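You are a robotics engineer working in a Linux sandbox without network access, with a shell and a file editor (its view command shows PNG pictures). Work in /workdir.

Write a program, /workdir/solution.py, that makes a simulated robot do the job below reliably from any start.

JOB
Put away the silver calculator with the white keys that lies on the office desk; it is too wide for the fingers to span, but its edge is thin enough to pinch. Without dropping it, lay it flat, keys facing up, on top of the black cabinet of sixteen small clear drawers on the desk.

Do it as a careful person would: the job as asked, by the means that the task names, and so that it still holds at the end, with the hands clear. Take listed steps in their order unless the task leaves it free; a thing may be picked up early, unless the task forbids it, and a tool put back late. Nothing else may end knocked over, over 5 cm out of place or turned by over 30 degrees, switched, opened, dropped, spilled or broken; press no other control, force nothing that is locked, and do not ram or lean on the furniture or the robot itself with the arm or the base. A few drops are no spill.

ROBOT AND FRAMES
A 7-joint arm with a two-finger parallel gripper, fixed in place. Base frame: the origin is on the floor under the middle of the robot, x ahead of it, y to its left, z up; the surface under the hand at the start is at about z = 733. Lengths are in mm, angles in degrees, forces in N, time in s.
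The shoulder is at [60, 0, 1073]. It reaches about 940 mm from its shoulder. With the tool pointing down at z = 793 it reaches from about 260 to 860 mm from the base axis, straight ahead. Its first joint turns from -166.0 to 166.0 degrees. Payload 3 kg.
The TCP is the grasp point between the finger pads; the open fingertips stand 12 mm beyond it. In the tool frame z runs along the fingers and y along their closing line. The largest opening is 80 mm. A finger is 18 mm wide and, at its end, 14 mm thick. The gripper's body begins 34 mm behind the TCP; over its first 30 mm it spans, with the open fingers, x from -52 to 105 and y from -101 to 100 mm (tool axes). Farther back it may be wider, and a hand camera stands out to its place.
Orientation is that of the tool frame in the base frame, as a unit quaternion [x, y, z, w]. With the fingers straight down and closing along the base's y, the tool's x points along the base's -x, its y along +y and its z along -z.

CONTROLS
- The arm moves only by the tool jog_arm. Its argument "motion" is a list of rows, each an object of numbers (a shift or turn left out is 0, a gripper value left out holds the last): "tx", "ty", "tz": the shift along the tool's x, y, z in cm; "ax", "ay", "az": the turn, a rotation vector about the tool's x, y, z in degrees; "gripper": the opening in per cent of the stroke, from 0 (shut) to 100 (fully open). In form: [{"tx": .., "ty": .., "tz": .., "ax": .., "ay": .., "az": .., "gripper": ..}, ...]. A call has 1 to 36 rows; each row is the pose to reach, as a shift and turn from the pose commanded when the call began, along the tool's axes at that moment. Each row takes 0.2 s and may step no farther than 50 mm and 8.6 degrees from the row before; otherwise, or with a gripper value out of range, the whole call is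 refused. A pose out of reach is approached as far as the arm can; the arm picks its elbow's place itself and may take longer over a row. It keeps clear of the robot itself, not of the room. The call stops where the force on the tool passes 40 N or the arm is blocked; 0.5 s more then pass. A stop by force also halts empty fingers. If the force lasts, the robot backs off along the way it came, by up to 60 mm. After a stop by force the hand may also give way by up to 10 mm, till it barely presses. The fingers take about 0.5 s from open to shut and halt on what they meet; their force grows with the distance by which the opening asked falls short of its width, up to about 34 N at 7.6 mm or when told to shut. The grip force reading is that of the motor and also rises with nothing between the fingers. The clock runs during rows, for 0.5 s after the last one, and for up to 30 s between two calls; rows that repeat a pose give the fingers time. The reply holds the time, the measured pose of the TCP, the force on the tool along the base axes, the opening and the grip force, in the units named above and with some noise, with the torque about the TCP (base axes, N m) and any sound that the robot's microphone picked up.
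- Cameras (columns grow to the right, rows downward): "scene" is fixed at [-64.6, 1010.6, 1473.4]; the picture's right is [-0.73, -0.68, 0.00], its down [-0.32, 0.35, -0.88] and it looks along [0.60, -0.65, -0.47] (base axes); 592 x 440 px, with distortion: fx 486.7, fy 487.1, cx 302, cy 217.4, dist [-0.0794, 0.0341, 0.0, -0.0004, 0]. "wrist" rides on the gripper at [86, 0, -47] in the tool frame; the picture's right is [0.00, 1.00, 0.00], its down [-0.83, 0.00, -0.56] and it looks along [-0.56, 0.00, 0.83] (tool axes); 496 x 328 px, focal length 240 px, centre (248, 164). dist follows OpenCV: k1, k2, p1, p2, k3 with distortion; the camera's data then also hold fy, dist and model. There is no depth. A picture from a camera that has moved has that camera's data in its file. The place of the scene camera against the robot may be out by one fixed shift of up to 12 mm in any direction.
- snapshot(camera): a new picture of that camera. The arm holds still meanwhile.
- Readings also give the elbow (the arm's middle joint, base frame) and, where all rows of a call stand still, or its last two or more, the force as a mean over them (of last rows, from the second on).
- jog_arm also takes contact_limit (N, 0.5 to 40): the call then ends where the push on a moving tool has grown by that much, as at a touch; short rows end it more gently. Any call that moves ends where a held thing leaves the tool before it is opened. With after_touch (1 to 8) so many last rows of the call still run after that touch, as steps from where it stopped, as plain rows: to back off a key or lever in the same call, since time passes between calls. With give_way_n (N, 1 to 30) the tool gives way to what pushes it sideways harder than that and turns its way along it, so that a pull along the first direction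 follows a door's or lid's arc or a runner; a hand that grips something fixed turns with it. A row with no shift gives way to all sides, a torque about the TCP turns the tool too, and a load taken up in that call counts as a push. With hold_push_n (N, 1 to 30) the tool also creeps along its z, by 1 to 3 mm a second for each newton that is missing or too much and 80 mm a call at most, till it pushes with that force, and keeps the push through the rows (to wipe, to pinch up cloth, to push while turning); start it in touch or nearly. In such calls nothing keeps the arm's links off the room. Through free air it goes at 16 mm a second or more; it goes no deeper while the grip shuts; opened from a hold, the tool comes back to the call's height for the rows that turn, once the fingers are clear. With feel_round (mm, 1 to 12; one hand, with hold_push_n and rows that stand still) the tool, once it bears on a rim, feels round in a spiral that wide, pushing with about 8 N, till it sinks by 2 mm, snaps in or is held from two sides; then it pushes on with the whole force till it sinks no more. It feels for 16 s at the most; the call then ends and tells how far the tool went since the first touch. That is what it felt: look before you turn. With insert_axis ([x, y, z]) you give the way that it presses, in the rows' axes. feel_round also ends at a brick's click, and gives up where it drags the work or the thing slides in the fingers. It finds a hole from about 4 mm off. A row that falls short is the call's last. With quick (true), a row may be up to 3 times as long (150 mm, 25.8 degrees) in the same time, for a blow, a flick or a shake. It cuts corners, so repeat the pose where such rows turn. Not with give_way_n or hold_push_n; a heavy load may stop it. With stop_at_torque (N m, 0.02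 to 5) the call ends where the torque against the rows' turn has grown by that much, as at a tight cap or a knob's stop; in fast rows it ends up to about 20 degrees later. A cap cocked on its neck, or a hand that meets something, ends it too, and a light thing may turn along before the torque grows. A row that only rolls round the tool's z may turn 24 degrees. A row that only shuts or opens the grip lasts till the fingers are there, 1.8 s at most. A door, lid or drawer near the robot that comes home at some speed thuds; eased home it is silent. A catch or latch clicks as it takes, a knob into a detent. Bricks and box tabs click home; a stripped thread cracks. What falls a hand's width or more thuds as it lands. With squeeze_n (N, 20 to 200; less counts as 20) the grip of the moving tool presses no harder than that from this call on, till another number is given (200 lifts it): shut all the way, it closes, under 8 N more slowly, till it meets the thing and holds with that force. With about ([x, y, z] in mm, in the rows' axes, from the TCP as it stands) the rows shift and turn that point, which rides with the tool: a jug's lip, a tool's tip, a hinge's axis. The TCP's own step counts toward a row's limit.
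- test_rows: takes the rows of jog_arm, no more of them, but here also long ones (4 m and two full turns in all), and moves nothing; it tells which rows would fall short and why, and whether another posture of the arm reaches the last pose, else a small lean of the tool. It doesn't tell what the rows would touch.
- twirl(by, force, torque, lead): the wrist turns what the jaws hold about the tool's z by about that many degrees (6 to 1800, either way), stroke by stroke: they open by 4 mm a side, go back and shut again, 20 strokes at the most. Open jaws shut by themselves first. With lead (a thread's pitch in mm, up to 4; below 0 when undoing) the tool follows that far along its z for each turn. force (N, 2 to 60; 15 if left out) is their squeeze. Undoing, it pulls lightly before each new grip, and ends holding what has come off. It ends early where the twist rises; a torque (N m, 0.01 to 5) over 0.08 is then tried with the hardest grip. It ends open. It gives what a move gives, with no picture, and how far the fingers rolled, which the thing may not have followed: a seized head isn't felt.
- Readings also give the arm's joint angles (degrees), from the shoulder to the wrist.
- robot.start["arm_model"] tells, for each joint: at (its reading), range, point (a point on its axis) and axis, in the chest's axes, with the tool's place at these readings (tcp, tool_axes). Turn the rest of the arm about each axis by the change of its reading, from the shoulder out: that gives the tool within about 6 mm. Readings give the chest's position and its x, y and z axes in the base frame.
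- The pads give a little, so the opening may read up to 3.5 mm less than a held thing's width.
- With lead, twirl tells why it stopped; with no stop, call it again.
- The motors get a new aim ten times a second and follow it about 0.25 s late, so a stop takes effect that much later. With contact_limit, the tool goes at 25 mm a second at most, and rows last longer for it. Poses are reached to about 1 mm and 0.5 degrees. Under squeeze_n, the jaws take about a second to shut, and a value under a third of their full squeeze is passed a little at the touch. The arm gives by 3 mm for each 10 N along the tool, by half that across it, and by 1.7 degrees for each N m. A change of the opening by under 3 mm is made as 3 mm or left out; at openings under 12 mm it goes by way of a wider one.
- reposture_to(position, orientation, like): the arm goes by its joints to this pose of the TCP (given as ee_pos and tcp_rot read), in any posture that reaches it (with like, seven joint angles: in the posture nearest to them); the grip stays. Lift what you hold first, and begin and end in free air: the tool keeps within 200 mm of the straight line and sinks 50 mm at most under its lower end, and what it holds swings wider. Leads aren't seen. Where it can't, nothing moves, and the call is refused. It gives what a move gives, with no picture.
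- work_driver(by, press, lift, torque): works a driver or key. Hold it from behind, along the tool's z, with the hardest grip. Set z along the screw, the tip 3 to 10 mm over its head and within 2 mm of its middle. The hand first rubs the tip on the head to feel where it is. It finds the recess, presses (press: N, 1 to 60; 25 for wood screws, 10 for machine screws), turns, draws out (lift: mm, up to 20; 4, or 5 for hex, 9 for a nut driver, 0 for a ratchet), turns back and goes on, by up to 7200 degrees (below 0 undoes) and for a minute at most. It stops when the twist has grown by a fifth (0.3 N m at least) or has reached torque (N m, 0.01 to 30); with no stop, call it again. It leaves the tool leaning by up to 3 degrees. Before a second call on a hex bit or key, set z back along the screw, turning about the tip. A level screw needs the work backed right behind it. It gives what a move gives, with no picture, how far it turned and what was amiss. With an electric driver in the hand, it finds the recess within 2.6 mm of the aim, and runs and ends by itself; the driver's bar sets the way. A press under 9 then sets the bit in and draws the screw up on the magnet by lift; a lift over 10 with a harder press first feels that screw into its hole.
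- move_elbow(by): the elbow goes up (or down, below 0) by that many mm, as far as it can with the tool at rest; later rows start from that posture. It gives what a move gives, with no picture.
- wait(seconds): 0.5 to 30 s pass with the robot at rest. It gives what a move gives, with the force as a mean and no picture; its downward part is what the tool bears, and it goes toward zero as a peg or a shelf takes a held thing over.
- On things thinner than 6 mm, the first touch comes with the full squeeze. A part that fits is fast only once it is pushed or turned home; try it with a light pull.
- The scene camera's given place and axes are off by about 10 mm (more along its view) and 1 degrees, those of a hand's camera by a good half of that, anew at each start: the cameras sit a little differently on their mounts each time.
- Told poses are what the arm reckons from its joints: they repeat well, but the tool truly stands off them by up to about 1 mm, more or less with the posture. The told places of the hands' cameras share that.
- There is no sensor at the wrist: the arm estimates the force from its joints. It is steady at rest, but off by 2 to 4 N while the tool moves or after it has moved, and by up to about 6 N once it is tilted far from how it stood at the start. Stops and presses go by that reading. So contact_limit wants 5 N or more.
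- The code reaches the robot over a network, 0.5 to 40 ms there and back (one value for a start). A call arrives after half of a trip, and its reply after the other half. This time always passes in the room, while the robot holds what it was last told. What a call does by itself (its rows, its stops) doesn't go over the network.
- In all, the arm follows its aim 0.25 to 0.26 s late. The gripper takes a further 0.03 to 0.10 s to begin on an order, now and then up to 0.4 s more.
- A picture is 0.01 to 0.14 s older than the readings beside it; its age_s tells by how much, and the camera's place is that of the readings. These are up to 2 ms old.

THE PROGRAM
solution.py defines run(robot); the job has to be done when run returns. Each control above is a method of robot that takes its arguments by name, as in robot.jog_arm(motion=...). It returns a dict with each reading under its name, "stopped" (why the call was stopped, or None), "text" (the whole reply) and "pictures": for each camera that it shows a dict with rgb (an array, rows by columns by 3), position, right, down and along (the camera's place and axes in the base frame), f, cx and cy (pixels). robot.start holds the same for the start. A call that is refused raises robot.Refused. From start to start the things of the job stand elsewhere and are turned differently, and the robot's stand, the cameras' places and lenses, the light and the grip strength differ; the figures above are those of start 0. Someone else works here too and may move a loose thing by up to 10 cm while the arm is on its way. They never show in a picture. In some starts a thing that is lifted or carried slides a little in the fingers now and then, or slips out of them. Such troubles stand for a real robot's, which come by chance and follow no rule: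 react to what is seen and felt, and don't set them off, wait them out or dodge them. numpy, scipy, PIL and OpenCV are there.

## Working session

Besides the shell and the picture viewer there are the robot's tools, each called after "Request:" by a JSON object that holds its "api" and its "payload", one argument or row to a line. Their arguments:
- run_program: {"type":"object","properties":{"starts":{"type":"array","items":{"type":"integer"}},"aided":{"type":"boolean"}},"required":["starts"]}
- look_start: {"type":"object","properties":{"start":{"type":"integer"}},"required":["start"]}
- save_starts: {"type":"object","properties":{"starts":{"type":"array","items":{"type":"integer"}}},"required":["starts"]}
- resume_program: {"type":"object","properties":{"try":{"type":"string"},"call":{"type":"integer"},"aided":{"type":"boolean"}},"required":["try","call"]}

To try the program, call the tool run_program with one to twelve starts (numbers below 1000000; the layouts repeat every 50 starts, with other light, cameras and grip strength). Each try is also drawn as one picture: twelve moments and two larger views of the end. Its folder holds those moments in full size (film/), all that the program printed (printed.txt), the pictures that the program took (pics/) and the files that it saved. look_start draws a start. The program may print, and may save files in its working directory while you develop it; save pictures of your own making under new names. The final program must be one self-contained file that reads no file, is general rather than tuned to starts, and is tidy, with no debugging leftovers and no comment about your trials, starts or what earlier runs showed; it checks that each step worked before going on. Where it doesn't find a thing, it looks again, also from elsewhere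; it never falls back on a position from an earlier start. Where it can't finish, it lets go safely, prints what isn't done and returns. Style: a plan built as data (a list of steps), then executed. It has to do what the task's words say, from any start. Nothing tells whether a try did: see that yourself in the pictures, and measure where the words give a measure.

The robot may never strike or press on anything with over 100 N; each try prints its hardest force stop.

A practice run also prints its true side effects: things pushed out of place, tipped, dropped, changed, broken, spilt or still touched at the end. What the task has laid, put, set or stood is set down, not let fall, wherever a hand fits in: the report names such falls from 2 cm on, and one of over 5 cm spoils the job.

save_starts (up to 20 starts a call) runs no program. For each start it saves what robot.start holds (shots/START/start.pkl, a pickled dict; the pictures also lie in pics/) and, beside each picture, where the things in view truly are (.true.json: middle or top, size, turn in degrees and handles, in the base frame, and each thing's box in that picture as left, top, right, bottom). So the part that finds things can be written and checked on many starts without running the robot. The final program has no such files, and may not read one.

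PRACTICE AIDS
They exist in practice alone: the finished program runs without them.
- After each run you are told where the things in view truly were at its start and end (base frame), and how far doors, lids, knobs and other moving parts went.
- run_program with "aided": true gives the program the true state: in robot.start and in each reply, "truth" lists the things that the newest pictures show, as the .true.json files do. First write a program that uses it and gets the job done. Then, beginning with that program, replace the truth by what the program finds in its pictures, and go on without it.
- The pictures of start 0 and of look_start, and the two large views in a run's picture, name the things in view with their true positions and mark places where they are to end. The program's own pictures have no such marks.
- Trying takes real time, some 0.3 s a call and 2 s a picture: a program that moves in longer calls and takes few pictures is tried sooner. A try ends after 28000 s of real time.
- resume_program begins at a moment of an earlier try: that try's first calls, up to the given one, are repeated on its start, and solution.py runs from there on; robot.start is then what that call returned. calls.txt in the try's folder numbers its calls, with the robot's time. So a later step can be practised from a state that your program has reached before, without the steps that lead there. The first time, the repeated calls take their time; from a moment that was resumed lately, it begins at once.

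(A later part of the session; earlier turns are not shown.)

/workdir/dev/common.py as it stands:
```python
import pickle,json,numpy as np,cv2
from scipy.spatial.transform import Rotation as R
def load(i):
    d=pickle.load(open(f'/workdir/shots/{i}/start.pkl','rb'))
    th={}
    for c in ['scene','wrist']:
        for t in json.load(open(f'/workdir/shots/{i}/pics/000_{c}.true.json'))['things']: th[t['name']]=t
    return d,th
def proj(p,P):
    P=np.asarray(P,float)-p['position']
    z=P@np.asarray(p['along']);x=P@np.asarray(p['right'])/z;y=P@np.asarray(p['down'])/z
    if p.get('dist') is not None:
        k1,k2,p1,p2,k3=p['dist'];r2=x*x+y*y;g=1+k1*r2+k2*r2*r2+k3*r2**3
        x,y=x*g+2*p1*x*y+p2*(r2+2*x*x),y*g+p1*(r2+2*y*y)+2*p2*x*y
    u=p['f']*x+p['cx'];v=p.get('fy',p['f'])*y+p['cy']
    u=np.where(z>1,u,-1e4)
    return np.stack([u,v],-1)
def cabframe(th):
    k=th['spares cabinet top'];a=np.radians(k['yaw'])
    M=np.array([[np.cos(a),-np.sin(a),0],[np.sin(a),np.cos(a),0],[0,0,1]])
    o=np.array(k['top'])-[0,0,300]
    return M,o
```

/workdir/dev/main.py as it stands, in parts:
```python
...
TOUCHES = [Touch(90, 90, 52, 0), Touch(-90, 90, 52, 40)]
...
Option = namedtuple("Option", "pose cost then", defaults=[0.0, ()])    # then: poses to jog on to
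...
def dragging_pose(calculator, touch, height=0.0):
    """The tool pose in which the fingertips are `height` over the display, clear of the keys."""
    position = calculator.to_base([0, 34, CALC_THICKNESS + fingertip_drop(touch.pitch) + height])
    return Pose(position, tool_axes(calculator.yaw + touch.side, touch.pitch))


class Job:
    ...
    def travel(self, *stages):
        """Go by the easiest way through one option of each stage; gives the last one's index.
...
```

```bash
cd /workdir && sed -n 520,1100p dev/main.py
```

```text
        shift = (goal.position - position) @ axes
        twist = Rotation.from_matrix(axes.T @ goal.axes).as_rotvec(degrees=True)
        count = int(max(np.linalg.norm(shift) / step, np.linalg.norm(twist) / turn)) + 1
        rows = np.linspace(0, np.r_[shift / 10, twist], min(count, MAX_ROWS) + 1)[1:].tolist()
        motion = [dict(zip(("tx", "ty", "tz", "ax", "ay", "az"), row)) for row in rows]
        self.reading = self.robot.jog_arm(motion=motion, **options)
        return self.reading["stopped"] or np.linalg.norm(goal.position - self.pose.position) > 6

    def shift(self, offset, **options):
        return self.jog(shifted(self.pose, offset), **options)

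    def grip(self, opening, step=STROKE):
        """Bring the fingers to an opening by rows of `step` mm."""
        change = abs(opening - self.reading["opening"])
        if change > 1:
            widths = np.linspace(self.reading["opening"], opening, int(change / step) + 2)[1:]
            rows = [{"gripper": float(np.clip(100 * width / STROKE, 0, 100))} for width in widths]
            self.reading = self.robot.jog_arm(motion=rows + rows[-1:] * 2)

    def reposture(self, pose, posture):
        """Go by the joints to a pose; tells whether the robot agreed to."""
        try:
            self.reading = self.robot.reposture_to(
                position=pose.position.tolist(), like=posture.tolist(),
                orientation=Rotation.from_matrix(pose.axes).as_quat().tolist())
        except self.robot.Refused:
            return False
        if self.reading["stopped"]:
            raise Trouble(self.reading["stopped"])
        return True

    def wrist_view(self):
        self.reading = self.robot.wait(seconds=0.5)
        position, axes = self.pose
        finger = np.array([(x, self.reading["opening"] / 2 + y, z) for x in (-13, 13)
                           for y, z in ((-2, 14), (17, 14), (-2, -34), (30, -34))])
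        fingers = [position + (finger * [1, side, 1]) @ axes.T for side in (-1, 1)]
        return View(self.robot.snapshot(camera="wrist")["pictures"]["wrist"], self.mount, fingers)

    def scene_view(self):
        return View(self.robot.snapshot(camera="scene")["pictures"]["scene"])

    def camera_pose(self, target, heading, pitch, distance):
        """The tool pose in which the hand camera has `target` straight ahead at `distance`."""
        axes = tool_axes(heading, pitch)
        return Pose(target - axes @ (self.camera_place + distance * self.camera_axis), axes)


# ------------------------------------------------------------------------------------ the job

def holding_pose(edge, roll, pitch):
    """The tool pose in which the pinched calculator rests across `edge`, on its far side."""
    axes = tool_axes(edge.yaw + 90, pitch, roll)
    far_side = edge.to_base([0, BALANCE + CALC_WIDTH / 2, 0])
    face_up = axes[:, 1] * np.sign(axes[2, 1])
    return Pose(far_side - (PINCH_REACH + CALC_WIDTH / 2) * axes[:, 2]
                + (CALC_THICKNESS / 2 + 1) * face_up, axes)


def straddling_pose(edge, roll, pitch):
    """The tool pose in which open fingers pass over and under the calculator lying flat there."""
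    sink = max(0, CALC_WIDTH * np.tan(np.radians(pitch)) - 14)
    return shifted(holding_pose(edge, roll, pitch), -sink * UP)


def pinch_approach(edge, roll, pitch):
    """The stages by which the hand comes down beside the overhanging calculator."""
    pose = straddling_pose(edge, roll, pitch)
    return [[Option(shifted(pose, 170 * UP - 20 * edge.inward))],
            [Option(shifted(pose, -48 * edge.inward), then=[pose, shifted(pose, 150 * UP)])]]


def fingertip_drop(pitch):
    """How far under the TCP the fingers end."""
    return FINGERTIP * np.sin(np.radians(pitch)) + FINGER_HALF_WIDTH * np.cos(np.radians(pitch))


def pushing_pose(edge, y, pitch):
    """The tool pose, camera in front, in which the fingers' front stands at `y` of the edge."""
    position = edge.to_base([0, y - fingertip_drop(90 - pitch), fingertip_drop(pitch) + 4.5])
    return Pose(position, tool_axes(edge.yaw + 90, pitch, 180))


def dragging_pose(calculator, touch, height=0.0):
    """The tool pose in which the fingertips are `height` over the display, clear of the keys."""
    position = calculator.to_base([0, 34, CALC_THICKNESS + fingertip_drop(touch.pitch) + height])
    return Pose(position, tool_axes(calculator.yaw + touch.side, touch.pitch))


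class Job:
    """What is known of the room so far, and the steps that use and extend it."""

    def __init__(self, robot):
        self.arm = Arm(robot)
        self.cabinet = None       # frame under the cabinet's middle, y toward the wall
        self.calculator = None    # frame under the calculator's middle, as last seen
        self.overview = None      # the view from above in which the calculator was found
        self.front = None         # the desk's front edge
        self.end = None           # the desk's end edge
        self.berth = None         # the place on one of these where the calculator is pinched
        self.roll = None          # the hand's roll for that pinch
        self.pitch = None         # and its pitch
        self.tried = []           # the berths at which a pinch has been tried
        self.landing = None       # the place on the cabinet's edge and the pitch for setting down

    # ---- the room

    def obstacles(self):
        """Boxes that the arm keeps out of."""
        if self.cabinet is None:
            return []
        cabinet, x, y = self.cabinet, CAB_WIDTH / 2, CAB_DEPTH / 2
        front = cabinet.to_local(self.front.origin)[1] if self.front else -FAR
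        end = cabinet.to_local(self.end.origin)[0] if self.end else FAR
        boxes = [
            Box(cabinet, (-FAR, front, -FAR), (end, FAR, 0)),              # desk
            Box(cabinet, (-x, -y, 0), (x, y, CAB_HEIGHT)),                 # cabinet
            Box(cabinet, (-x, -y - 16, 0), (x, y, CAB_HEIGHT - 30)),       # its handles
            Box(cabinet, (-FAR, y, -FAR), (FAR, FAR, FAR)),                # wall
            Box(cabinet, (-FAR, -500, 0), (-x - 20, FAR, 30)),             # low things on the desk
            Box(cabinet, (-FAR, -420, 0), (-x - 20, FAR, 200)),            # tall things on the desk
            Box(cabinet, (x + 200, -y - 10, 0), (FAR, FAR, FAR)),          # things on the wall
            Box(cabinet, (x + 550, -660, -FAR), (FAR, FAR, FAR))]          # the next table
        if self.calculator and not self.arm.holding:
            half = np.array([CALC_WIDTH / 2, CALC_LENGTH / 2, CALC_THICKNESS])
            boxes.append(Box(self.calculator, -half, half))
        return boxes

    def azimuth(self, point):
        return bearing(point - self.arm.kinematics.shoulder)

    def whereabouts(self):
        if self.arm.holding:
            return IN_HAND
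        if self.calculator is None:
            return UNKNOWN
        height = self.cabinet.to_local(self.calculator.origin)[2]
        return ON_CABINET if height > CAB_HEIGHT / 2 else ON_DESK

    def well_on_top(self):
        x, y, _ = self.cabinet.to_local(corners(self.calculator)).T
        return np.abs(x).max() < CAB_WIDTH / 2 + 20 and y.min() > 6 - CAB_DEPTH / 2

    # ---- moving and looking

    def travel(self, *stages):
        """Go by the easiest way through one option of each stage; gives the last one's index.

        Where the robot refuses a move, other postures are tried, then a higher start.
        """
        arm = self.arm
        for rise in (0, 100, 100):
            if rise and arm.pose.position[2] < arm.kinematics.shoulder[2] + 330:
                arm.shift(rise * UP)
            refused = []
            for roundabout in (False, False, True):
                way = [*self.detour(stages[0][0].pose), *stages] if roundabout else stages
                cost, choices, postures = arm.kinematics.route(arm.joints, way, self.obstacles(),
                                                               arm.holding, refused)
                if not np.isfinite(cost):
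                    continue
                for options, choice, posture in zip(way, choices, postures):
                    if not arm.reposture(options[choice].pose, posture):
                        refused.append(posture)
                        break
                else:
                    return choices[-1]
        raise Trouble("the arm has no free way there")

    def detour(self, goal):
        """Two stages that lead to `goal` through the freer air higher up and nearer the robot."""
        return [[Option(shifted(pose, rise * UP - back * direction(self.azimuth(pose.position))))
                 for rise in (60, 180) for back in (-80, 0, 120)] for pose in (self.arm.pose, goal)]

    def look_at(self, target, distance, heading=None, pitches=(110, 90, 124)):
        """Take a picture of a point; the first of `pitches` is preferred."""
        heading = self.azimuth(target) if heading is None else heading
        self.travel([Option(self.arm.camera_pose(target, heading + turn, pitch, distance + extra),
                            2 * abs(turn) + 5 * abs(pitch - pitches[0]) + extra)
                     for turn, pitch, extra in product((0, -25, 25, -60, 60), pitches, (0, 70))])
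        return self.arm.wrist_view()

    def look_down(self, x, y):
        """Take a picture from high above the desk, at x, y of the cabinet's frame."""
        return self.look_at(self.cabinet.to_base([x, y, 460]), 0, pitches=(124, 112, 100))

    def look_on_top(self, x=0.0):
        """Take a picture of the cabinet's top from above its front edge."""
        position = self.cabinet.to_base([np.clip(x, -100, 100), -150, CAB_HEIGHT + 130])
        self.travel([Option(Pose(position, tool_axes(self.cabinet.yaw + 90, pitch, 180)))
                     for pitch in (35, 45)])
        return self.arm.wrist_view()

    def sighted(self, view, centre, radius):
        """Whether the view shows the calculator near `centre`; if so, its place is noted."""
        match = search_calculator(view, centre, radius, free_height=not self.arm.mount.any())
        if match.score > MIN_LIKENESS:
            self.calculator = match.frame
        return match.score > MIN_LIKENESS

    def inspect(self, expected):
        """Look closely at the calculator on the desk."""
        if not self.sighted(self.look_at(expected, 260), expected, 150):
            raise Trouble("the calculator is not where it should be")

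    def confirm_unmoved(self):
        """With the fingers in place, make sure that the calculator still lies as last seen."""
        match = align(self.arm.wrist_view(), CALCULATOR, self.calculator)
        moved = np.abs(corners(match.frame) - corners(self.calculator)).max()
        if moved > 10 or match.score < MIN_LIKENESS / 2:    # so close, glare may hide much of it
            raise Trouble("the calculator has been moved")

    def push(self, goal, pitches):
        """Push the calculator with both fingers along `goal`'s y till its middle is at y = 0."""
        arm = self.arm
        (x, rear, _), (x_next, _, _) = sorted(goal.to_local(corners(self.calculator)),
                                              key=lambda corner: corner[1])[:2]
        line = goal.at((x + x_next) / 2, 0)
        broadside = abs(wrap(self.calculator.yaw - goal.yaw - 90, 180)) < 45
        opening, depth = (STROKE, CALC_WIDTH) if broadside else (55, CALC_LENGTH)
        strokes = [[pushing_pose(line, y, pitch) for y in (rear - 10, -depth / 2)]
                   for pitch in pitches]
        arm.grip(opening)
        start, end = strokes[self.travel([Option(shifted(stroke[0], 55 * UP), 40 * rank, stroke)
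                                          for rank, stroke in enumerate(strokes)])]
        if arm.jog(start, step=5, contact_limit=10):
            raise Trouble("the fingers met something on their way down")
        self.confirm_unmoved()
        blocked = arm.jog(end, step=4, contact_limit=12)
        arm.shift(-8 * line.inward)
        if blocked:
            raise Trouble("the calculator does not slide freely")
        arm.shift(60 * UP)

    def drag(self, goal):
        """Slide the calculator to `goal` with the fingertips on its face."""
        arm, calculator = self.arm, self.calculator
        midway = Frame((calculator.origin + goal.origin) / 2, (calculator.yaw + goal.yaw) / 2)
        touch = TOUCHES[self.travel([
            Option(dragging_pose(calculator, touch, 20), touch.cost,
                   [dragging_pose(frame, touch) for frame in (midway, goal)]) for touch in TOUCHES])]
        arm.grip(touch.opening)
        arm.jog(dragging_pose(calculator, touch, 4), step=6)
        self.confirm_unmoved()
        if not arm.jog(dragging_pose(calculator, touch, -7), step=1.2, contact_limit=5):
            raise Trouble("the fingers did not feel the calculator")
        end = dragging_pose(goal, touch)
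        end.position[2] = arm.pose.position[2]
        arm.jog(end, step=10, turn=4, hold_push_n=DRAG_PRESS)
        arm.shift(70 * UP)
        self.inspect(goal.origin)

    def nudge(self, goal):
        """Push the calculator from one side toward `goal`, which turns it a little too."""
        turn = np.clip(goal.yaw - self.calculator.yaw, -16, 16)
        ends = [self.calculator.at(0, 0, turn=turn + side).at(0, run)
                for side, run in product((0, 90, 180, 270), range(20, 160, 10))]
        end = min(ends, key=lambda end: np.linalg.norm(end.origin - goal.origin) + sum(
            10 * max(0, 50 - edge.to_local(end.origin)[1]) for edge in (self.front, self.end)))
        self.push(end, pitches=(90, 75))
        self.inspect(end.origin)

    def let_go(self, edge, pitch):
        """Lower the held calculator across `edge`, ease it off the fingers and draw them back."""
        arm = self.arm
        goal = holding_pose(edge, self.roll, pitch)
        arm.jog(goal, step=3, contact_limit=7)
        if not arm.holding or arm.pose.position[2] - goal.position[2] > 10:
            raise Trouble("the calculator did not come down on the edge as it should")
        arm.grip(56, step=4)
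        if pitch:
            arm.shift(straddling_pose(edge, self.roll, pitch).position - goal.position, step=3)
        arm.shift(-70 * edge.inward, step=8)
        self.calculator = edge.at(0, BALANCE, turn=90)

    def back_off(self):
        """After a setback, bring the hand into free air without dropping what it holds."""
        arm = self.arm
        fingers = arm.pose.axes[:, 2]
        if arm.holding:
            arm.shift(30 * UP, step=8)
        elif fingers[2] > -0.6:
            arm.grip(56)
            arm.shift(-60 * direction(bearing(fingers)), step=8)
        elif self.calculator and arm.pose.position[2] < self.calculator.origin[2] + 70:
            arm.shift(70 * UP, step=12)
        self.calculator = None

    def give_up(self):
        """Leave things safe: a calculator still held goes back onto the desk."""
        if self.arm.holding:
            above = shifted(holding_pose(self.berth, self.roll, self.pitch), 150 * UP)
            self.travel([Option(above)])
            self.let_go(self.berth, self.pitch)

    # ---- the steps

    def find_cabinet(self):
        """Look from where the hand is; else pan about, first on the calculator's side."""
        arm = self.arm

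        def views():
            yield arm.wrist_view()
            hint = search_calculator(arm.scene_view(), ROUGH_DESK_LEVEL * UP, 900)
            spots = [hint.frame.origin] * bool(hint.score > MIN_LIKENESS) + [arm.pose.position]
            for azimuth, turn in product(map(self.azimuth, spots), (0, -55, 55)):
                lookout = arm.kinematics.shoulder + 330 * direction(azimuth) + 190 * UP
                yield self.look_at(lookout, 0, azimuth + turn, pitches=(80,))

        for view in views():
            match = search_cabinet(view, ROUGH_DESK_LEVEL)
            if match.score > 0.75:
                self.cabinet = match.frame
                return
        raise Trouble("the cabinet is nowhere in sight")

    def find_calculator(self):
        """Look over the desk from several places, and on top of the cabinet."""
        for x, y in ((70, -420), (-60, -330), (160, -510)):
            self.overview = self.look_down(x, y)
            if self.sighted(self.overview, self.cabinet.to_base([x, y, 0]), 450):
                return
            if self.landing and self.sighted_on_top():
                return
        raise Trouble("the calculator is nowhere in sight")

    def sighted_on_top(self):
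        view = self.look_on_top(self.cabinet.to_local(self.landing[0].origin)[0])
        return self.sighted(view, self.cabinet.origin + CAB_HEIGHT * UP, CAB_WIDTH / 2)

    def calibrate(self):
        """Views of the calculator from several sides give the camera's mount and the desk level."""
        views, frames = [self.overview], [self.calculator]
        for turn, pitch in ((-65, 90), (0, 124), (65, 90)):
            target = frames[-1].origin
            views.append(self.look_at(target, 230, self.azimuth(target) + turn, (pitch, 105, 80)))
            if not self.sighted(views[-1], target, 60):
                raise Trouble("the calculator is not where it was")
            frames.append(self.calculator)
        mount, frame, disagreement = fit_mount(views, frames)
        if disagreement > 2.5:
            raise Trouble("the views of the calculator disagree")
        self.arm.mount, self.calculator = mount, frame

    def measure_cabinet(self):
        """View its whole front; once the calculator is measured, that gives the desk's level."""
        front = self.cabinet.to_base([0, -CAB_DEPTH / 2, 0.6 * CAB_HEIGHT])
        view = self.look_at(front, 380, self.cabinet.yaw + 90, pitches=(70, 80))
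        level = self.calculator.origin[2] if self.calculator else ROUGH_DESK_LEVEL
        match = search_cabinet(view, level)
        if self.calculator:
            match = align(view, CABINET, Frame([*match.frame.origin[:2], level], match.frame.yaw))
        if match.score < 0.75:
            raise Trouble("the cabinet's drawers are not seen clearly")
        self.cabinet = match.frame

    def measure_desk(self):
        views = [self.overview.remounted(self.arm.mount)]
        for x, y in ((170, -520), (40, -580), (230, -400)):
            views.append(self.look_down(x, y))
            edges = find_desk_corner(views[-2:], self.cabinet, self.calculator)
            if edges:
                self.front, self.end = edges
                return
        raise Trouble("the desk's edges are not to be seen")

    def choose_berth(self):
        """Pick the place on the desk's edges where the hand, level if it can be, has most room."""
        places = [self.front.at(-gap, 0) for gap in (65, 150, 220, 290, 350)]
        places += [self.end.at(gap, 0) for gap in (80, 150, 220, 290)]
        boxes = [box for box in self.obstacles() if box.frame is not self.calculator]
        candidates, costs = list(product((0, 15, 24), places, (90, -90))), []
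        for pitch, place, roll in candidates:
            cost = 8 * pitch + 0.05 * np.linalg.norm(place.origin - self.calculator.origin)
            cost += sum(80 * np.allclose(place.origin, berth.origin) for berth in self.tried)
            if cost < min(costs, default=np.inf):
                stages = pinch_approach(place, roll, pitch)
                cost += self.arm.kinematics.route(None, stages, boxes).cost
            costs.append(cost)
        if not np.isfinite(min(costs)):
            raise Trouble("no edge of the desk can be reached from the side")
        self.pitch, self.berth, self.roll = candidates[np.argmin(costs)]

    def line_up(self):
        """Drag the calculator, to and fro if it has far to turn; push it where dragging fails."""
        spots = [self.berth.to_base([0, STAGING, 0]), self.cabinet.to_base([50, -380, 0])]
        self.inspect(self.calculator.origin)
        for slide in [self.drag] * 4 + [self.nudge] * 10:
            x, y, _ = self.berth.to_local(self.calculator.origin)
            askew = wrap(self.calculator.yaw - self.berth.yaw - 90, 180)
            leeway = min(14, 6 + y / 8)    # so much is squared up by the push over the edge
            if abs(x) < 15 and BALANCE - 5 < y < STAGING + 25 and abs(askew) < leeway:
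                return
            turns = np.linalg.norm(spots - self.calculator.origin, axis=1) / RUN_PER_DEGREE
            k = np.argmax(np.minimum(turns, abs(askew)))
            slide(Frame(spots[k], self.calculator.yaw - np.clip(askew, -turns[k], turns[k])))
        raise Trouble("the calculator does not follow the fingers")

    def push_over_edge(self):
        def overhanging():
            y = self.berth.to_local(self.calculator.origin)[1]
            askew = wrap(self.calculator.yaw - self.berth.yaw - 90, 180)
            return y < BALANCE + 3 and abs(askew) < 8

        if not overhanging():
            goal = self.berth.at(0, BALANCE, turn=180)
            self.push(goal, pitches=(90, 75))
            self.inspect(goal.origin)
        if not overhanging():
            raise Trouble("the calculator does not overhang as it should")

    def pinch(self):
        arm = self.arm
        x, y, _ = self.berth.to_local(self.calculator.origin)
        grasp = self.berth.at(x, y - BALANCE), self.roll, self.pitch
        self.tried.append(self.berth)
        arm.grip(64)
        self.travel(*pinch_approach(*grasp))
        if arm.jog(straddling_pose(*grasp), step=4, contact_limit=10):
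            raise Trouble("the fingers met something beside the desk")
        if self.pitch:
            arm.jog(holding_pose(*grasp), step=3)
        arm.grip(0, step=4)
        if not arm.holding:
            raise Trouble("the fingers closed on nothing")

    def lift(self):
        rise = max(0, 160 - self.berth.to_local(self.arm.pose.position)[2])
        self.arm.shift(rise * UP, step=10)
        if not self.arm.holding or self.berth.to_local(self.arm.pose.position)[2] < 110:
            raise Trouble("the calculator did not come along")

    def carry(self):
        cabinet = self.cabinet
        across = [Option(Pose(cabinet.to_base([x, -330, CAB_HEIGHT + 30]),
                              tool_axes(cabinet.yaw + 90 + turn, pitch, self.roll)))
                  for x, turn, pitch in product((0, 120), (-40, 0, 40, 70), (0, 25, 45))]
        landings = [(cabinet.at(x, -CAB_DEPTH / 2, CAB_HEIGHT), pitch)
                    for x, pitch in product((-80, 0, 80), (0, 10, 15, 20, 24))]
        above = [Option(shifted(holding_pose(edge, self.roll, pitch), 35 * UP),
                        4 * pitch + 0.2 * abs(cabinet.to_local(edge.origin)[0]),
                        [shifted(straddling_pose(edge, self.roll, pitch), -45 * edge.inward)])
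                 for edge, pitch in landings]
        self.landing = landings[len(landings) // 2]    # where to look if it slips on the way
        self.landing = landings[self.travel(across, above)]
        if not self.arm.holding:
            raise Trouble("the calculator slipped out of the fingers")

    def set_down(self):
        self.let_go(*self.landing)

    def push_home(self):
        for _ in range(4):
            if not self.sighted_on_top():
                raise Trouble("the calculator is not on the cabinet")
            if self.well_on_top():
                return
            self.push(self.cabinet.at(0, -3, CAB_HEIGHT), pitches=(65, 55, 42))
        raise Trouble("the calculator still juts out over the cabinet's top")


# A step runs where the calculator is as `when` says; a survey step runs until it has once worked.
# After a setback the plan is gone through again from the top.
Step = namedtuple("Step", "when name action")
SURVEY = "survey"

PLAN = [
    Step(SURVEY, "find the cabinet", Job.find_cabinet),
    Step(SURVEY, "view the cabinet from the front", Job.measure_cabinet),
    Step(UNKNOWN, "find the calculator", Job.find_calculator),
    Step(SURVEY, "calibrate the hand camera", Job.calibrate),
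    Step(SURVEY, "measure the cabinet", Job.measure_cabinet),
    Step(SURVEY, "measure the desk's edges", Job.measure_desk),
    Step(ON_DESK, "choose an edge of the desk", Job.choose_berth),
    Step(ON_DESK, "line the calculator up with the edge", Job.line_up),
    Step(ON_DESK, "push it part way over the edge", Job.push_over_edge),
    Step(ON_DESK, "pinch its overhanging side", Job.pinch),
    Step(IN_HAND, "lift it", Job.lift),
    Step(IN_HAND, "carry it to the cabinet", Job.carry),
    Step(IN_HAND, "set it down across the top's front edge", Job.set_down),
    Step(ON_CABINET, "push it fully onto the top", Job.push_home),
]


def run(robot):
    job = Job(robot)
    surveyed = set()
    try:
        for _ in range(MAX_ATTEMPTS):
            try:
                for step in PLAN:
                    if step.when == SURVEY and step not in surveyed:
                        step.action(job)
                        surveyed.add(step)
                    elif step.when == job.whereabouts():
                        step.action(job)
                print("The calculator lies flat, keys up, on top of the cabinet.")
                return
            except (Trouble, robot.Refused) as trouble:
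                print(f"Could not {step.name}: {trouble}")
                job.back_off()
        job.give_up()
    except (Trouble, robot.Refused) as trouble:
        print(f"Could not withdraw: {trouble}")
    print("Not done: " + "; ".join(left.name for left in PLAN[PLAN.index(step):]))
```

```bash
cd /workdir && python3 - <<'EOF'
s=open('dev/main.py').read()
old='''        touch = TOUCHES[self.travel([
            Option(dragging_pose(calculator, touch, 20), touch.cost,
                   [dragging_pose(frame, touch) for frame in (midway, goal)]) for touch in TOUCHES])]
'''
new='''        options = [Option(dragging_pose(calculator, touch, 20), touch.cost,
                          [dragging_pose(frame, touch) for frame in (midway, goal)])
                   for touch in TOUCHES]
        touch = TOUCHES[self.travel(options)]
'''
assert old in s
open('dev/main.py','w').write(s.replace(old,new))
EOF
awk 'length>100{print FILENAME": "FNR}' dev/main.py; python3 -m pyflakes dev/main.py 2>&1 | head; cp dev/main.py dev/main_v7.py; cat dev/main.py dev/wrap.py > solution.py; cat dev/wrap.py; timeout 300 python3 dev/sim.py "[7,12,1001,1002]" | tail
```

```text
python3.13: No module named pyflakes
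# ======== development wrapper (logs only) ========
import pickle, traceback
np.set_printoptions(suppress=True, precision=1, linewidth=200)
_run, _align, _fit = run, align, fit_mount
class Spy:
    def __init__(s, r):
        s.r=r; s.start=r.start; s.Refused=r.Refused; s.log=[]; s.step=''; s.last=r.start; s.f=open('log.txt','w')
        s.th={t['name']:t for t in r.start.get('truth',[])}; s.job=None
    def say(s,*a): print(*a,file=s.f,flush=True)
    def note(s,r):
        t={t['name']:t for t in r.get('truth',[])}; s.th.update(t); return t.get('calculator')
    def snapshot(s,camera):
        r=s.r.snapshot(camera=camera); c=s.note(r)
        s.log.append(dict(step=s.step,cam=camera,pic=r['pictures'][camera],calc=c,mount=s.job.arm.mount,rd={k:v for k,v in s.last.items() if k!='pictures'}))
        return r
    def __getattr__(s,n):
        def f(**k):
            try: r=getattr(s.r,n)(**k)
            except s.Refused as e: s.say('   REFUSED',n,e,np.array(k.get('position',0)),np.round(k.get('like',0))); raise
            s.last=r
            if n!='wait': s.say('     ',n,r['time'],r['ee_pos'],'F',r['wrist_force'],'op',r['opening'],r['finger_force'],'q',np.round(r['joint angles']).astype(int),(r['stopped'] or '')[:150],[l for l in r['text'].split('\n') if 'sound' in l or 'hear' in l] or '')
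            return r
        return f
def run(robot):
    global align, fit_mount
    s=Spy(robot)
    def align(view,pattern,guess,*a,**k):
        m=_align(view,pattern,guess,*a,**k)
        if 'scales' not in k and not s.step.startswith('calib'): s.say('    match','calc' if pattern is CALCULATOR else 'cab',f'{m.score:.2f}',m.frame.origin,round(wrap(m.frame.yaw),1))
        return m
    def fit_mount(*a):
        r=_fit(*a); s.say('  mount',np.round(r[0],2).tolist(),round(r[2],2)); return r
    def wrapped(step):
        def act(job):
            s.step=step.name; s.job=job; s.say('>',step.name)
            try: step.action(job)
            except Trouble as e: s.say('  TROUBLE',e); raise
            if 'calculator' in s.th and job.arm.holding: s.snapshot('wrist'); s.snapshot('scene')
            c=s.th.get('calculator'); k=s.th.get('spares cabinet top')
            if c and job.arm.holding:
                P=job.arm.pose; s.say('  inhand',(c['centre']-P.position)@P.axes,'yaw',round(wrap(c['yaw']-bearing(P.axes[:,2]),180)),'tilt',c['tilt'])
            elif c and job.calculator: s.say('  calc err',job.calculator.origin+10*UP-c['centre'],round(wrap(job.calculator.yaw-c['yaw']),1),'true in cab',job.cabinet.to_local(c['centre']),round(wrap(c['yaw']-job.cabinet.yaw)))
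            if k and step.name.endswith('the cabinet') and not job.arm.holding: s.say('  cab err',job.cabinet.to_local(k['top'])-300*UP,round(wrap(job.cabinet.yaw-k['yaw']),1))
            if 'edges' in step.name: s.say('  edges',job.cabinet.to_local(job.front.origin),job.cabinet.to_local(job.end.origin),round(wrap(job.front.yaw-job.cabinet.yaw),2),round(wrap(job.end.yaw-job.cabinet.yaw-90),2))
            if 'choose' in step.name: s.say('  berth',job.cabinet.to_local(job.berth.origin),job.roll,job.pitch,'shoulder',job.cabinet.to_local(job.arm.kinematics.shoulder))
        return step._replace(action=act)
    orig=list(PLAN); PLAN[:]=[wrapped(x) for x in orig]
    try: _run(s)
    except Exception: s.say(traceback.format_exc()); raise
    finally:
        PLAN[:]=orig; j=s.job
        pickle.dump(dict(log=s.log,cab=j.cabinet and (j.cabinet.origin,j.cabinet.yaw),th=s.th),open('snaps.pkl','wb'))
4 done 4
ok  7 sh[ -48. -839.] 87 b[ 260. -530.] 90 p0 land 24 n3 room(7, 'calibrate') own(70, 'calibrate') {} 2s 
ok  12 sh[ -26. -891.] -2 b[ 260. -530.] 90 p0 land 15 n3 room(30, 'calibrate') own(34, 'calibrate') {} 3s 
ok  1001 sh[-177. -807.] 90 b[ 195. -610.] 90 p0 land 0 n3 room(46, 'line_up') own(118, 'pinch') {} 3s 
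ok  1002 sh[-108. -867.] 139 b[ 260. -530.] 90 p15 land 10 n3 room(80, 'calibrate') own(171, 'measure_cabinet') {} 4s 
```

Request:
{"api": "run_program", "payload": {
  "starts": [69,59,122,262,105,58,127,7,12],
  "aided": true
}}

```text
start 69: the program ran to its end; ended at 172 s after 100 calls; force stops 1, the hardest at 40 N; side effects: none; picture: runs/023_start69/film.png
truly, at the start (base frame, mm): calculator middle [390.0, -230.0, 740.0], turned 39.0 degrees; spares cabinet top top [873.0, -85.0, 1030.0], turned -92.0 degrees
truly, at the end (base frame, mm): calculator middle [869.0, -166.0, 1040.0], turned -2.0 degrees; spares cabinet top top [873.0, -85.0, 1030.0], turned -92.0 degrees; spare knob middle [826.0, -132.0, 973.0], turned -115.0 degrees; top third spares cabinet drawer middle [866.0, -134.0, 978.0], slid to 0.0 (shut 0.0, open 125.0); top right spares cabinet drawer middle [864.0, -231.0, 978.0], slid to 0.0 (shut 0.0, open 125.0); top second spares cabinet drawer middle [869.0, -37.0, 978.0], slid to 0.0 (shut 0.0, open 125.0); second third spares cabinet drawer middle [866.0, -134.0, 905.0], slid to 0.0 (shut 0.0, open 125.0); second right spares cabinet drawer middle [864.0, -231.0, 905.0], slid to 0.0 (shut 0.0, open 125.0); second second spares cabinet drawer middle [869.0, -37.0, 905.0], slid to 0.0 (shut 0.0, open 125.0); top left spares cabinet drawer middle [872.0, 60.0, 978.0], slid to 0.0 (shut 0.0, open 125.0); third third spares cabinet drawer middle [866.0, -134.0, 832.0], slid to 0.0 (shut 0.0, open 125.0); hose fitting middle [830.0, 61.0, 902.0], turned -30.0 degrees; third right spares cabinet drawer middle [864.0, -231.0, 832.0], slid to 0.0 (shut 0.0, open 125.0); second left spares cabinet drawer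 middle [872.0, 60.0, 905.0], slid to 0.0 (shut 0.0, open 125.0); star nozzle middle [828.0, -35.0, 823.0], turned -38.0 degrees; third second spares cabinet drawer middle [869.0, -37.0, 832.0], slid to 0.0 (shut 0.0, open 125.0)
truly, parts that move: top second spares cabinet drawer slides from 0 (shut) to 125 (open) mm: 0 at the start, 0 to 0 on the way, 0 at the end; top third spares cabinet drawer slides from 0 (shut) to 125 (open) mm: 0 at the start, 0 to 0 on the way, 0 at the end; top left spares cabinet drawer slides from 0 (shut) to 125 (open) mm: 0 at the start, 0 to 0 on the way, 0 at the end; top right spares cabinet drawer slides from 0 (shut) to 125 (open) mm: 0 at the start, 0 to 0 on the way, 0 at the end; second second spares cabinet drawer slides from 0 (shut) to 125 (open) mm: 0 at the start, 0 to 0 on the way, 0 at the end; second third spares cabinet drawer slides from 0 (shut) to 125 (open) mm: 0 at the start, 0 to 0 on the way, 0 at the end; bill lamp switch turns from -25 (shut) to 25 (open) degrees: -25 at the start, -25 to -25 on the way, -25 at the end; second left spares cabinet drawer slides from 0 (shut) to 125 (open) mm: 0 at the start, 0 to 0 on the way, 0 at the end
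The calculator lies flat, keys up, on top of the cabinet.

start 59: the program ran to its end; ended at 146 s after 91 calls; force stops 0; side effects: none; picture: runs/023_start59/film.png
truly, at the start (base frame, mm): calculator middle [378.0, 49.0, 732.0], turned -4.0 degrees; spares cabinet top top [865.0, 41.0, 1022.0], turned -84.0 degrees; bill lamp switch middle [435.0, 266.0, 869.0], turned to -25.0 degrees (shut -25.0, open 25.0)
truly, at the end (base frame, mm): calculator middle [874.0, -36.0, 1032.0], turned -173.0 degrees; spares cabinet top top [865.0, 41.0, 1022.0], turned -84.0 degrees; top third spares cabinet drawer middle [865.0, -7.0, 970.0], slid to 0.0 (shut 0.0, open 125.0); top right spares cabinet drawer middle [876.0, -104.0, 970.0], slid to 0.0 (shut 0.0, open 125.0); top second spares cabinet drawer middle [855.0, 89.0, 970.0], slid to 0.0 (shut 0.0, open 125.0); second third spares cabinet drawer middle [865.0, -7.0, 897.0], slid to 0.0 (shut 0.0, open 125.0); second right spares cabinet drawer middle [876.0, -104.0, 897.0], slid to 0.0 (shut 0.0, open 125.0); second second spares cabinet drawer middle [855.0, 89.0, 897.0], slid to 0.0 (shut 0.0, open 125.0); top left spares cabinet drawer middle [844.0, 185.0, 970.0], slid to 0.0 (shut 0.0, open 125.0); third third spares cabinet drawer middle [865.0, -7.0, 824.0], slid to 0.0 (shut 0.0, open 125.0); third right spares cabinet drawer middle [876.0, -104.0, 824.0], slid to 0.0 (shut 0.0, open 125.0); second left spares cabinet drawer middle [844.0, 185.0, 897.0], slid to 0.0 (shut 0.0, open 125.0); third second spares cabinet drawer middle [855.0, 89.0, 824.0], slid to 0.0 (shut 0.0, open 125.0); third left spares cabinet drawer middle [844.0, 185.0, 824.0], slid to 0.0 (shut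 0.0, open 125.0); bottom third spares cabinet drawer middle [865.0, -7.0, 751.0], slid to 0.0 (shut 0.0, open 125.0); bottom right spares cabinet drawer middle [876.0, -104.0, 751.0], slid to 0.0 (shut 0.0, open 125.0)
truly, parts that move: bill lamp switch turns from -25 (shut) to 25 (open) degrees: -25 at the start, -25 to -25 on the way, -25 at the end; top third spares cabinet drawer slides from 0 (shut) to 125 (open) mm: 0 at the start, 0 to 0 on the way, 0 at the end; top second spares cabinet drawer slides from 0 (shut) to 125 (open) mm: 0 at the start, 0 to 0 on the way, 0 at the end; top right spares cabinet drawer slides from 0 (shut) to 125 (open) mm: 0 at the start, 0 to 0 on the way, 0 at the end; top left spares cabinet drawer slides from 0 (shut) to 125 (open) mm: 0 at the start, 0 to 0 on the way, 0 at the end; second third spares cabinet drawer slides from 0 (shut) to 125 (open) mm: 0 at the start, 0 to 0 on the way, 0 at the end; second second spares cabinet drawer slides from 0 (shut) to 125 (open) mm: 0 at the start, 0 to 0 on the way, 0 at the end; second right spares cabinet drawer slides from 0 (shut) to 125 (open) mm: 0 at the start, 0 to 0 on the way, 0 at the end
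Could not line the calculator up with the edge: the calculator has been moved
The calculator lies flat, keys up, on top of the cabinet.

start 122: the program ran to its end; ended at 28 s after 90 calls; force stops 0; side effects: none; picture: runs/023_start122/film.png
truly, at the start (base frame, mm): calculator middle [205.0, 395.0, 731.0], turned 138.0 degrees; spares cabinet top top [62.0, 886.0, 1021.0], turned -1.0 degrees; bill lamp switch middle [-213.0, 487.0, 867.0], turned to -25.0 degrees (shut -25.0, open 25.0)
truly, at the end (base frame, mm): calculator middle [205.0, 395.0, 731.0], turned 138.0 degrees; spares cabinet top top [62.0, 886.0, 1021.0], turned -1.0 degrees; bill lamp switch middle [-213.0, 487.0, 867.0], turned to -25.0 degrees (shut -25.0, open 25.0)
truly, parts that move: bill lamp switch turns from -25 (shut) to 25 (open) degrees: -25 at the start, -25 to -25 on the way, -25 at the end
Could not view the cabinet from the front: the arm has no free way there
Could not view the cabinet from the front: the arm has no free way there
Could not view the cabinet from the front: the arm has no free way there
Could not view the cabinet from the front: the arm has no free way there
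Could not view the cabinet from the front: the arm has no free way there
Could not view the cabinet from the front: the arm has no free way there
Could not view the cabinet from the front: the arm has no free way there
Could not view the cabinet from the front: the arm has no free way there
Not done: view the cabinet from the front; find the calculator; calibrate the hand camera; measure the cabinet; measure the desk's edges; choose an edge of the desk; line the calculator up with the edge; push it part way over the edge; pinch its overhanging side; lift it; carry it to the cabinet; set it down across the top's front edge; push it fully onto the top

start 262: the program ran to its end; ended at 31 s after 90 calls; force stops 0; side effects: none; picture: runs/023_start262/film.png
truly, at the start (base frame, mm): calculator middle [-8.0, 509.0, 738.0], turned 19.0 degrees; spares cabinet top top [55.0, 891.0, 1028.0], turned 2.0 degrees; bill lamp switch middle [-204.0, 481.0, 874.0], turned to -25.0 degrees (shut -25.0, open 25.0)
truly, at the end (base frame, mm): calculator middle [-8.0, 509.0, 738.0], turned 19.0 degrees; spares cabinet top top [55.0, 891.0, 1028.0], turned 2.0 degrees; bill lamp switch middle [-204.0, 481.0, 874.0], turned to -25.0 degrees (shut -25.0, open 25.0)
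truly, parts that move: bill lamp switch turns from -25 (shut) to 25 (open) degrees: -25 at the start, -25 to -25 on the way, -25 at the end
Could not view the cabinet from the front: the arm has no free way there
Could not view the cabinet from the front: the arm has no free way there
Could not view the cabinet from the front: the arm has no free way there
Could not view the cabinet from the front: the arm has no free way there
Could not view the cabinet from the front: the arm has no free way there
Could not view the cabinet from the front: the arm has no free way there
Could not view the cabinet from the front: the arm has no free way there
Could not view the cabinet from the front: the arm has no free way there
Not done: view the cabinet from the front; find the calculator; calibrate the hand camera; measure the cabinet; measure the desk's edges; choose an edge of the desk; line the calculator up with the edge; push it part way over the edge; pinch its overhanging side; lift it; carry it to the cabinet; set it down across the top's front edge; push it fully onto the top

start 105: the program ran to its end; ended at 32 s after 90 calls; force stops 0; side effects: none; picture: runs/023_start105/film.png
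truly, at the start (base frame, mm): calculator middle [168.0, 340.0, 750.0], turned 100.0 degrees; spares cabinet top top [51.0, 878.0, 1040.0], turned 2.0 degrees; bill lamp switch middle [-203.0, 465.0, 886.0], turned to -25.0 degrees (shut -25.0, open 25.0)
truly, at the end (base frame, mm): calculator middle [168.0, 340.0, 750.0], turned 100.0 degrees; spares cabinet top top [51.0, 878.0, 1040.0], turned 2.0 degrees; bill lamp switch middle [-203.0, 465.0, 886.0], turned to -25.0 degrees (shut -25.0, open 25.0)
truly, parts that move: bill lamp switch turns from -25 (shut) to 25 (open) degrees: -25 at the start, -25 to -25 on the way, -25 at the end
Could not view the cabinet from the front: the arm has no free way there
Could not view the cabinet from the front: the arm has no free way there
Could not view the cabinet from the front: the arm has no free way there
Could not view the cabinet from the front: the arm has no free way there
Could not view the cabinet from the front: the arm has no free way there
Could not view the cabinet from the front: the arm has no free way there
Could not view the cabinet from the front: the arm has no free way there
Could not view the cabinet from the front: the arm has no free way there
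Not done: view the cabinet from the front; find the calculator; calibrate the hand camera; measure the cabinet; measure the desk's edges; choose an edge of the desk; line the calculator up with the edge; push it part way over the edge; pinch its overhanging side; lift it; carry it to the cabinet; set it down across the top's front edge; push it fully onto the top

start 58: the program ran to its end; ended at 163 s after 99 calls; force stops 0; side effects: none; picture: runs/023_start58/film.png
truly, at the start (base frame, mm): calculator middle [372.0, -447.0, 734.0], turned 84.0 degrees; spares cabinet top top [443.0, -735.0, 1024.0], turned 177.0 degrees
truly, at the end (base frame, mm): calculator middle [442.0, -734.0, 1034.0], turned -92.0 degrees; spares cabinet top top [443.0, -735.0, 1024.0], turned 177.0 degrees; top third spares cabinet drawer middle [395.0, -728.0, 972.0], slid to 0.0 (shut 0.0, open 125.0); top second spares cabinet drawer middle [492.0, -733.0, 972.0], slid to 0.0 (shut 0.0, open 125.0); top right spares cabinet drawer middle [298.0, -724.0, 972.0], slid to 0.0 (shut 0.0, open 125.0); top left spares cabinet drawer middle [589.0, -737.0, 972.0], slid to 0.0 (shut 0.0, open 125.0); second third spares cabinet drawer middle [395.0, -728.0, 899.0], slid to 0.0 (shut 0.0, open 125.0); second second spares cabinet drawer middle [492.0, -733.0, 899.0], slid to 0.0 (shut 0.0, open 125.0); second right spares cabinet drawer middle [298.0, -724.0, 899.0], slid to 0.0 (shut 0.0, open 125.0); second left spares cabinet drawer middle [589.0, -737.0, 899.0], slid to 0.0 (shut 0.0, open 125.0); third third spares cabinet drawer middle [395.0, -728.0, 826.0], slid to 0.0 (shut 0.0, open 125.0); third second spares cabinet drawer middle [492.0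, -733.0, 826.0], slid to 0.0 (shut 0.0, open 125.0); third right spares cabinet drawer middle [298.0, -724.0, 826.0], slid to 0.0 (shut 0.0, open 125.0); third left spares cabinet drawer middle [589.0, -737.0, 826.0], slid to 0.0 (shut 0.0, open 125.0); bottom third spares cabinet drawer middle [395.0, -728.0, 753.0], slid to 0.0 (shut 0.0, open 125.0); bottom second spares cabinet drawer middle [492.0, -733.0, 753.0], slid to 0.0 (shut 0.0, open 125.0)
truly, parts that move: top third spares cabinet drawer slides from 0 (shut) to 125 (open) mm: 0 at the start, 0 to 0 on the way, 0 at the end; top second spares cabinet drawer slides from 0 (shut) to 125 (open) mm: 0 at the start, 0 to 0 on the way, 0 at the end; top right spares cabinet drawer slides from 0 (shut) to 125 (open) mm: 0 at the start, 0 to 0 on the way, 0 at the end; top left spares cabinet drawer slides from 0 (shut) to 125 (open) mm: 0 at the start, 0 to 0 on the way, 0 at the end; second third spares cabinet drawer slides from 0 (shut) to 125 (open) mm: 0 at the start, 0 to 0 on the way, 0 at the end; second second spares cabinet drawer slides from 0 (shut) to 125 (open) mm: 0 at the start, 0 to 0 on the way, 0 at the end; second right spares cabinet drawer slides from 0 (shut) to 125 (open) mm: 0 at the start, 0 to 0 on the way, 0 at the end; second left spares cabinet drawer slides from 0 (shut) to 125 (open) mm: 0 at the start, 0 to 0 on the way, 0 at the end
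The calculator lies flat, keys up, on top of the cabinet.

start 127: the program ran to its end; ended at 140 s after 80 calls; force stops 1, the hardest at 40 N; side effects: none; picture: runs/023_start127/film.png
truly, at the start (base frame, mm): calculator middle [394.0, 353.0, 748.0], turned 94.0 degrees; spares cabinet top top [701.0, 555.0, 1038.0], turned -50.0 degrees
truly, at the end (base frame, mm): calculator middle [648.0, 615.0, 1048.0], turned 40.0 degrees; spares cabinet top top [701.0, 555.0, 1038.0], turned -50.0 degrees; top second spares cabinet drawer middle [666.0, 588.0, 986.0], slid to 0.0 (shut 0.0, open 125.0); top left spares cabinet drawer middle [603.0, 663.0, 986.0], slid to 0.0 (shut 0.0, open 125.0); spare knob middle [697.0, 488.0, 981.0], turned -73.0 degrees; top third spares cabinet drawer middle [728.0, 514.0, 986.0], slid to 0.0 (shut 0.0, open 125.0); second second spares cabinet drawer middle [666.0, 588.0, 913.0], slid to 0.0 (shut 0.0, open 125.0); second left spares cabinet drawer middle [603.0, 663.0, 913.0], slid to 0.0 (shut 0.0, open 125.0); second third spares cabinet drawer middle [728.0, 514.0, 913.0], slid to 0.0 (shut 0.0, open 125.0); top right spares cabinet drawer middle [791.0, 440.0, 986.0], slid to 0.0 (shut 0.0, open 125.0); star nozzle middle [634.0, 562.0, 831.0], turned 4.0 degrees; third second spares cabinet drawer middle [666.0, 588.0, 840.0], slid to 0.0 (shut 0.0, open 125.0); third left spares cabinet drawer middle [603.0, 663.0, 840.0], slid to 0.0 (shut 0.0, open 125.0); second right spares cabinet drawer middle [791.0, 440.0, 913.0], slid to 0.0 (shut 0.0, open 125.0); third third spares cabinet drawer middle [728.0, 514.0, 840.0], slid to 0.0 (shut 0.0, open 125.0); third right spares cabinet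 drawer middle [791.0, 440.0, 840.0], slid to 0.0 (shut 0.0, open 125.0)
truly, parts that move: top third spares cabinet drawer slides from 0 (shut) to 125 (open) mm: 0 at the start, 0 to 0 on the way, 0 at the end; top second spares cabinet drawer slides from 0 (shut) to 125 (open) mm: 0 at the start, 0 to 0 on the way, 0 at the end; top right spares cabinet drawer slides from 0 (shut) to 125 (open) mm: 0 at the start, 0 to 0 on the way, 0 at the end; top left spares cabinet drawer slides from 0 (shut) to 125 (open) mm: 0 at the start, 0 to 0 on the way, 0 at the end; second third spares cabinet drawer slides from 0 (shut) to 125 (open) mm: 0 at the start, 0 to 0 on the way, 0 at the end; second second spares cabinet drawer slides from 0 (shut) to 125 (open) mm: 0 at the start, 0 to 0 on the way, 0 at the end; second right spares cabinet drawer slides from 0 (shut) to 125 (open) mm: 0 at the start, 0 to 0 on the way, 0 at the end; bill lamp switch turns from -25 (shut) to 25 (open) degrees: -25 at the start, -25 to -25 on the way, -25 at the end
The calculator lies flat, keys up, on top of the cabinet.

start 7: the program ran to its end; ended at 150 s after 80 calls; force stops 0; side effects: none; picture: runs/023_start7/film.png
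truly, at the start (base frame, mm): calculator middle [347.0, 54.0, 744.0], turned -150.0 degrees; spares cabinet top top [900.0, -4.0, 1034.0], turned -87.0 degrees
truly, at the end (base frame, mm): calculator middle [893.0, -81.0, 1044.0], turned -175.0 degrees; spares cabinet top top [900.0, -4.0, 1034.0], turned -87.0 degrees; top third spares cabinet drawer middle [897.0, -53.0, 982.0], slid to 0.0 (shut 0.0, open 125.0); top right spares cabinet drawer middle [902.0, -150.0, 982.0], slid to 0.0 (shut 0.0, open 125.0); top second spares cabinet drawer middle [893.0, 44.0, 982.0], slid to 0.0 (shut 0.0, open 125.0); second third spares cabinet drawer middle [897.0, -53.0, 909.0], slid to 0.0 (shut 0.0, open 125.0); second right spares cabinet drawer middle [902.0, -150.0, 909.0], slid to 0.0 (shut 0.0, open 125.0); second second spares cabinet drawer middle [893.0, 44.0, 909.0], slid to 0.0 (shut 0.0, open 125.0); top left spares cabinet drawer middle [888.0, 141.0, 982.0], slid to 0.0 (shut 0.0, open 125.0); third third spares cabinet drawer middle [897.0, -53.0, 836.0], slid to 0.0 (shut 0.0, open 125.0); third right spares cabinet drawer middle [902.0, -150.0, 836.0], slid to 0.0 (shut 0.0, open 125.0); second left spares cabinet drawer middle [888.0, 141.0, 909.0], slid to 0.0 (shut 0.0, open 125.0); third second spares cabinet drawer middle [893.0, 44.0, 836.0], slid to 0.0 (shut 0.0, open 125.0); third left spares cabinet drawer middle [888.0, 141.0, 836.0], slid to 0.0 (shut 0.0, open 125.0); bottom third spares cabinet drawer middle [897.0, -53.0, 763.0], slid to 0.0 (shut 0.0, open 125.0); bottom right spares cabinet drawer middle [902.0, -150.0, 763.0], slid to 0.0 (shut 0.0, open 125.0)
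truly, parts that move: top second spares cabinet drawer slides from 0 (shut) to 125 (open) mm: 0 at the start, 0 to 0 on the way, 0 at the end; top third spares cabinet drawer slides from 0 (shut) to 125 (open) mm: 0 at the start, 0 to 0 on the way, 0 at the end; top left spares cabinet drawer slides from 0 (shut) to 125 (open) mm: 0 at the start, 0 to 0 on the way, 0 at the end; top right spares cabinet drawer slides from 0 (shut) to 125 (open) mm: 0 at the start, 0 to 0 on the way, 0 at the end; second second spares cabinet drawer slides from 0 (shut) to 125 (open) mm: 0 at the start, 0 to 0 on the way, 0 at the end; second third spares cabinet drawer slides from 0 (shut) to 125 (open) mm: 0 at the start, 0 to 0 on the way, 0 at the end; bill lamp switch turns from -25 (shut) to 25 (open) degrees: -25 at the start, -25 to -25 on the way, -25 at the end; second left spares cabinet drawer slides from 0 (shut) to 125 (open) mm: 0 at the start, 0 to 0 on the way, 0 at the end
The calculator lies flat, keys up, on top of the cabinet.

start 12: the program ran to its end; ended at 143 s after 93 calls; force stops 0; side effects: none; picture: runs/023_start12/film.png
truly, at the start (base frame, mm): calculator middle [-8.0, 509.0, 733.0], turned 19.0 degrees; spares cabinet top top [55.0, 891.0, 1023.0], turned 2.0 degrees; bill lamp switch middle [-204.0, 481.0, 869.0], turned to -25.0 degrees (shut -25.0, open 25.0)
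truly, at the end (base frame, mm): calculator middle [136.0, 891.0, 1033.0], turned -89.0 degrees; spares cabinet top top [55.0, 891.0, 1023.0], turned 2.0 degrees; spare knob middle [105.0, 846.0, 965.0], turned -22.0 degrees; top third spares cabinet drawer middle [104.0, 887.0, 971.0], slid to 0.0 (shut 0.0, open 125.0); top right spares cabinet drawer middle [201.0, 890.0, 971.0], slid to 0.0 (shut 0.0, open 125.0); spare knob middle [104.0, 890.0, 965.0], turned 34.0 degrees; top second spares cabinet drawer middle [7.0, 884.0, 971.0], slid to 0.0 (shut 0.0, open 125.0); second third spares cabinet drawer middle [104.0, 887.0, 898.0], slid to 0.0 (shut 0.0, open 125.0); rubber foot middle [202.0, 869.0, 888.0], turned 33.0 degrees; second right spares cabinet drawer middle [201.0, 890.0, 898.0], slid to 0.0 (shut 0.0, open 125.0); second second spares cabinet drawer middle [7.0, 884.0, 898.0], slid to 0.0 (shut 0.0, open 125.0); top left spares cabinet drawer middle [-90.0, 882.0, 971.0], slid to 0.0 (shut 0.0, open 125.0); third third spares cabinet drawer middle [104.0, 887.0, 825.0], slid to 0.0 (shut 0.0, open 125.0); third right spares cabinet drawer middle [201.0, 890.0, 825.0], slid to 0.0 (shut 0.0, open 125.0); second left spares cabinet drawer middle [-90.0, 882.0, 898.0], slid to 0.0 (shut 0.0, open 125.0); star nozzle middle [8.0, 843.0, 815.0], turned 55.0 degrees
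truly, parts that move: bill lamp switch turns from -25 (shut) to 25 (open) degrees: -25 at the start, -25 to -25 on the way, -25 at the end; top second spares cabinet drawer slides from 0 (shut) to 125 (open) mm: 0 at the start, 0 to 0 on the way, 0 at the end; top third spares cabinet drawer slides from 0 (shut) to 125 (open) mm: 0 at the start, 0 to 0 on the way, 0 at the end; top left spares cabinet drawer slides from 0 (shut) to 125 (open) mm: 0 at the start, 0 to 0 on the way, 0 at the end; top right spares cabinet drawer slides from 0 (shut) to 125 (open) mm: 0 at the start, 0 to 0 on the way, 0 at the end; second second spares cabinet drawer slides from 0 (shut) to 125 (open) mm: 0 at the start, 0 to 0 on the way, 0 at the end; second third spares cabinet drawer slides from 0 (shut) to 125 (open) mm: 0 at the start, 0 to 0 on the way, 0 at the end; second left spares cabinet drawer slides from 0 (shut) to 125 (open) mm: 0 at the start, 0 to 0 on the way, 0 at the end
Could not view the cabinet from the front: the arm has no free way there
The calculator lies flat, keys up, on top of the cabinet.
```

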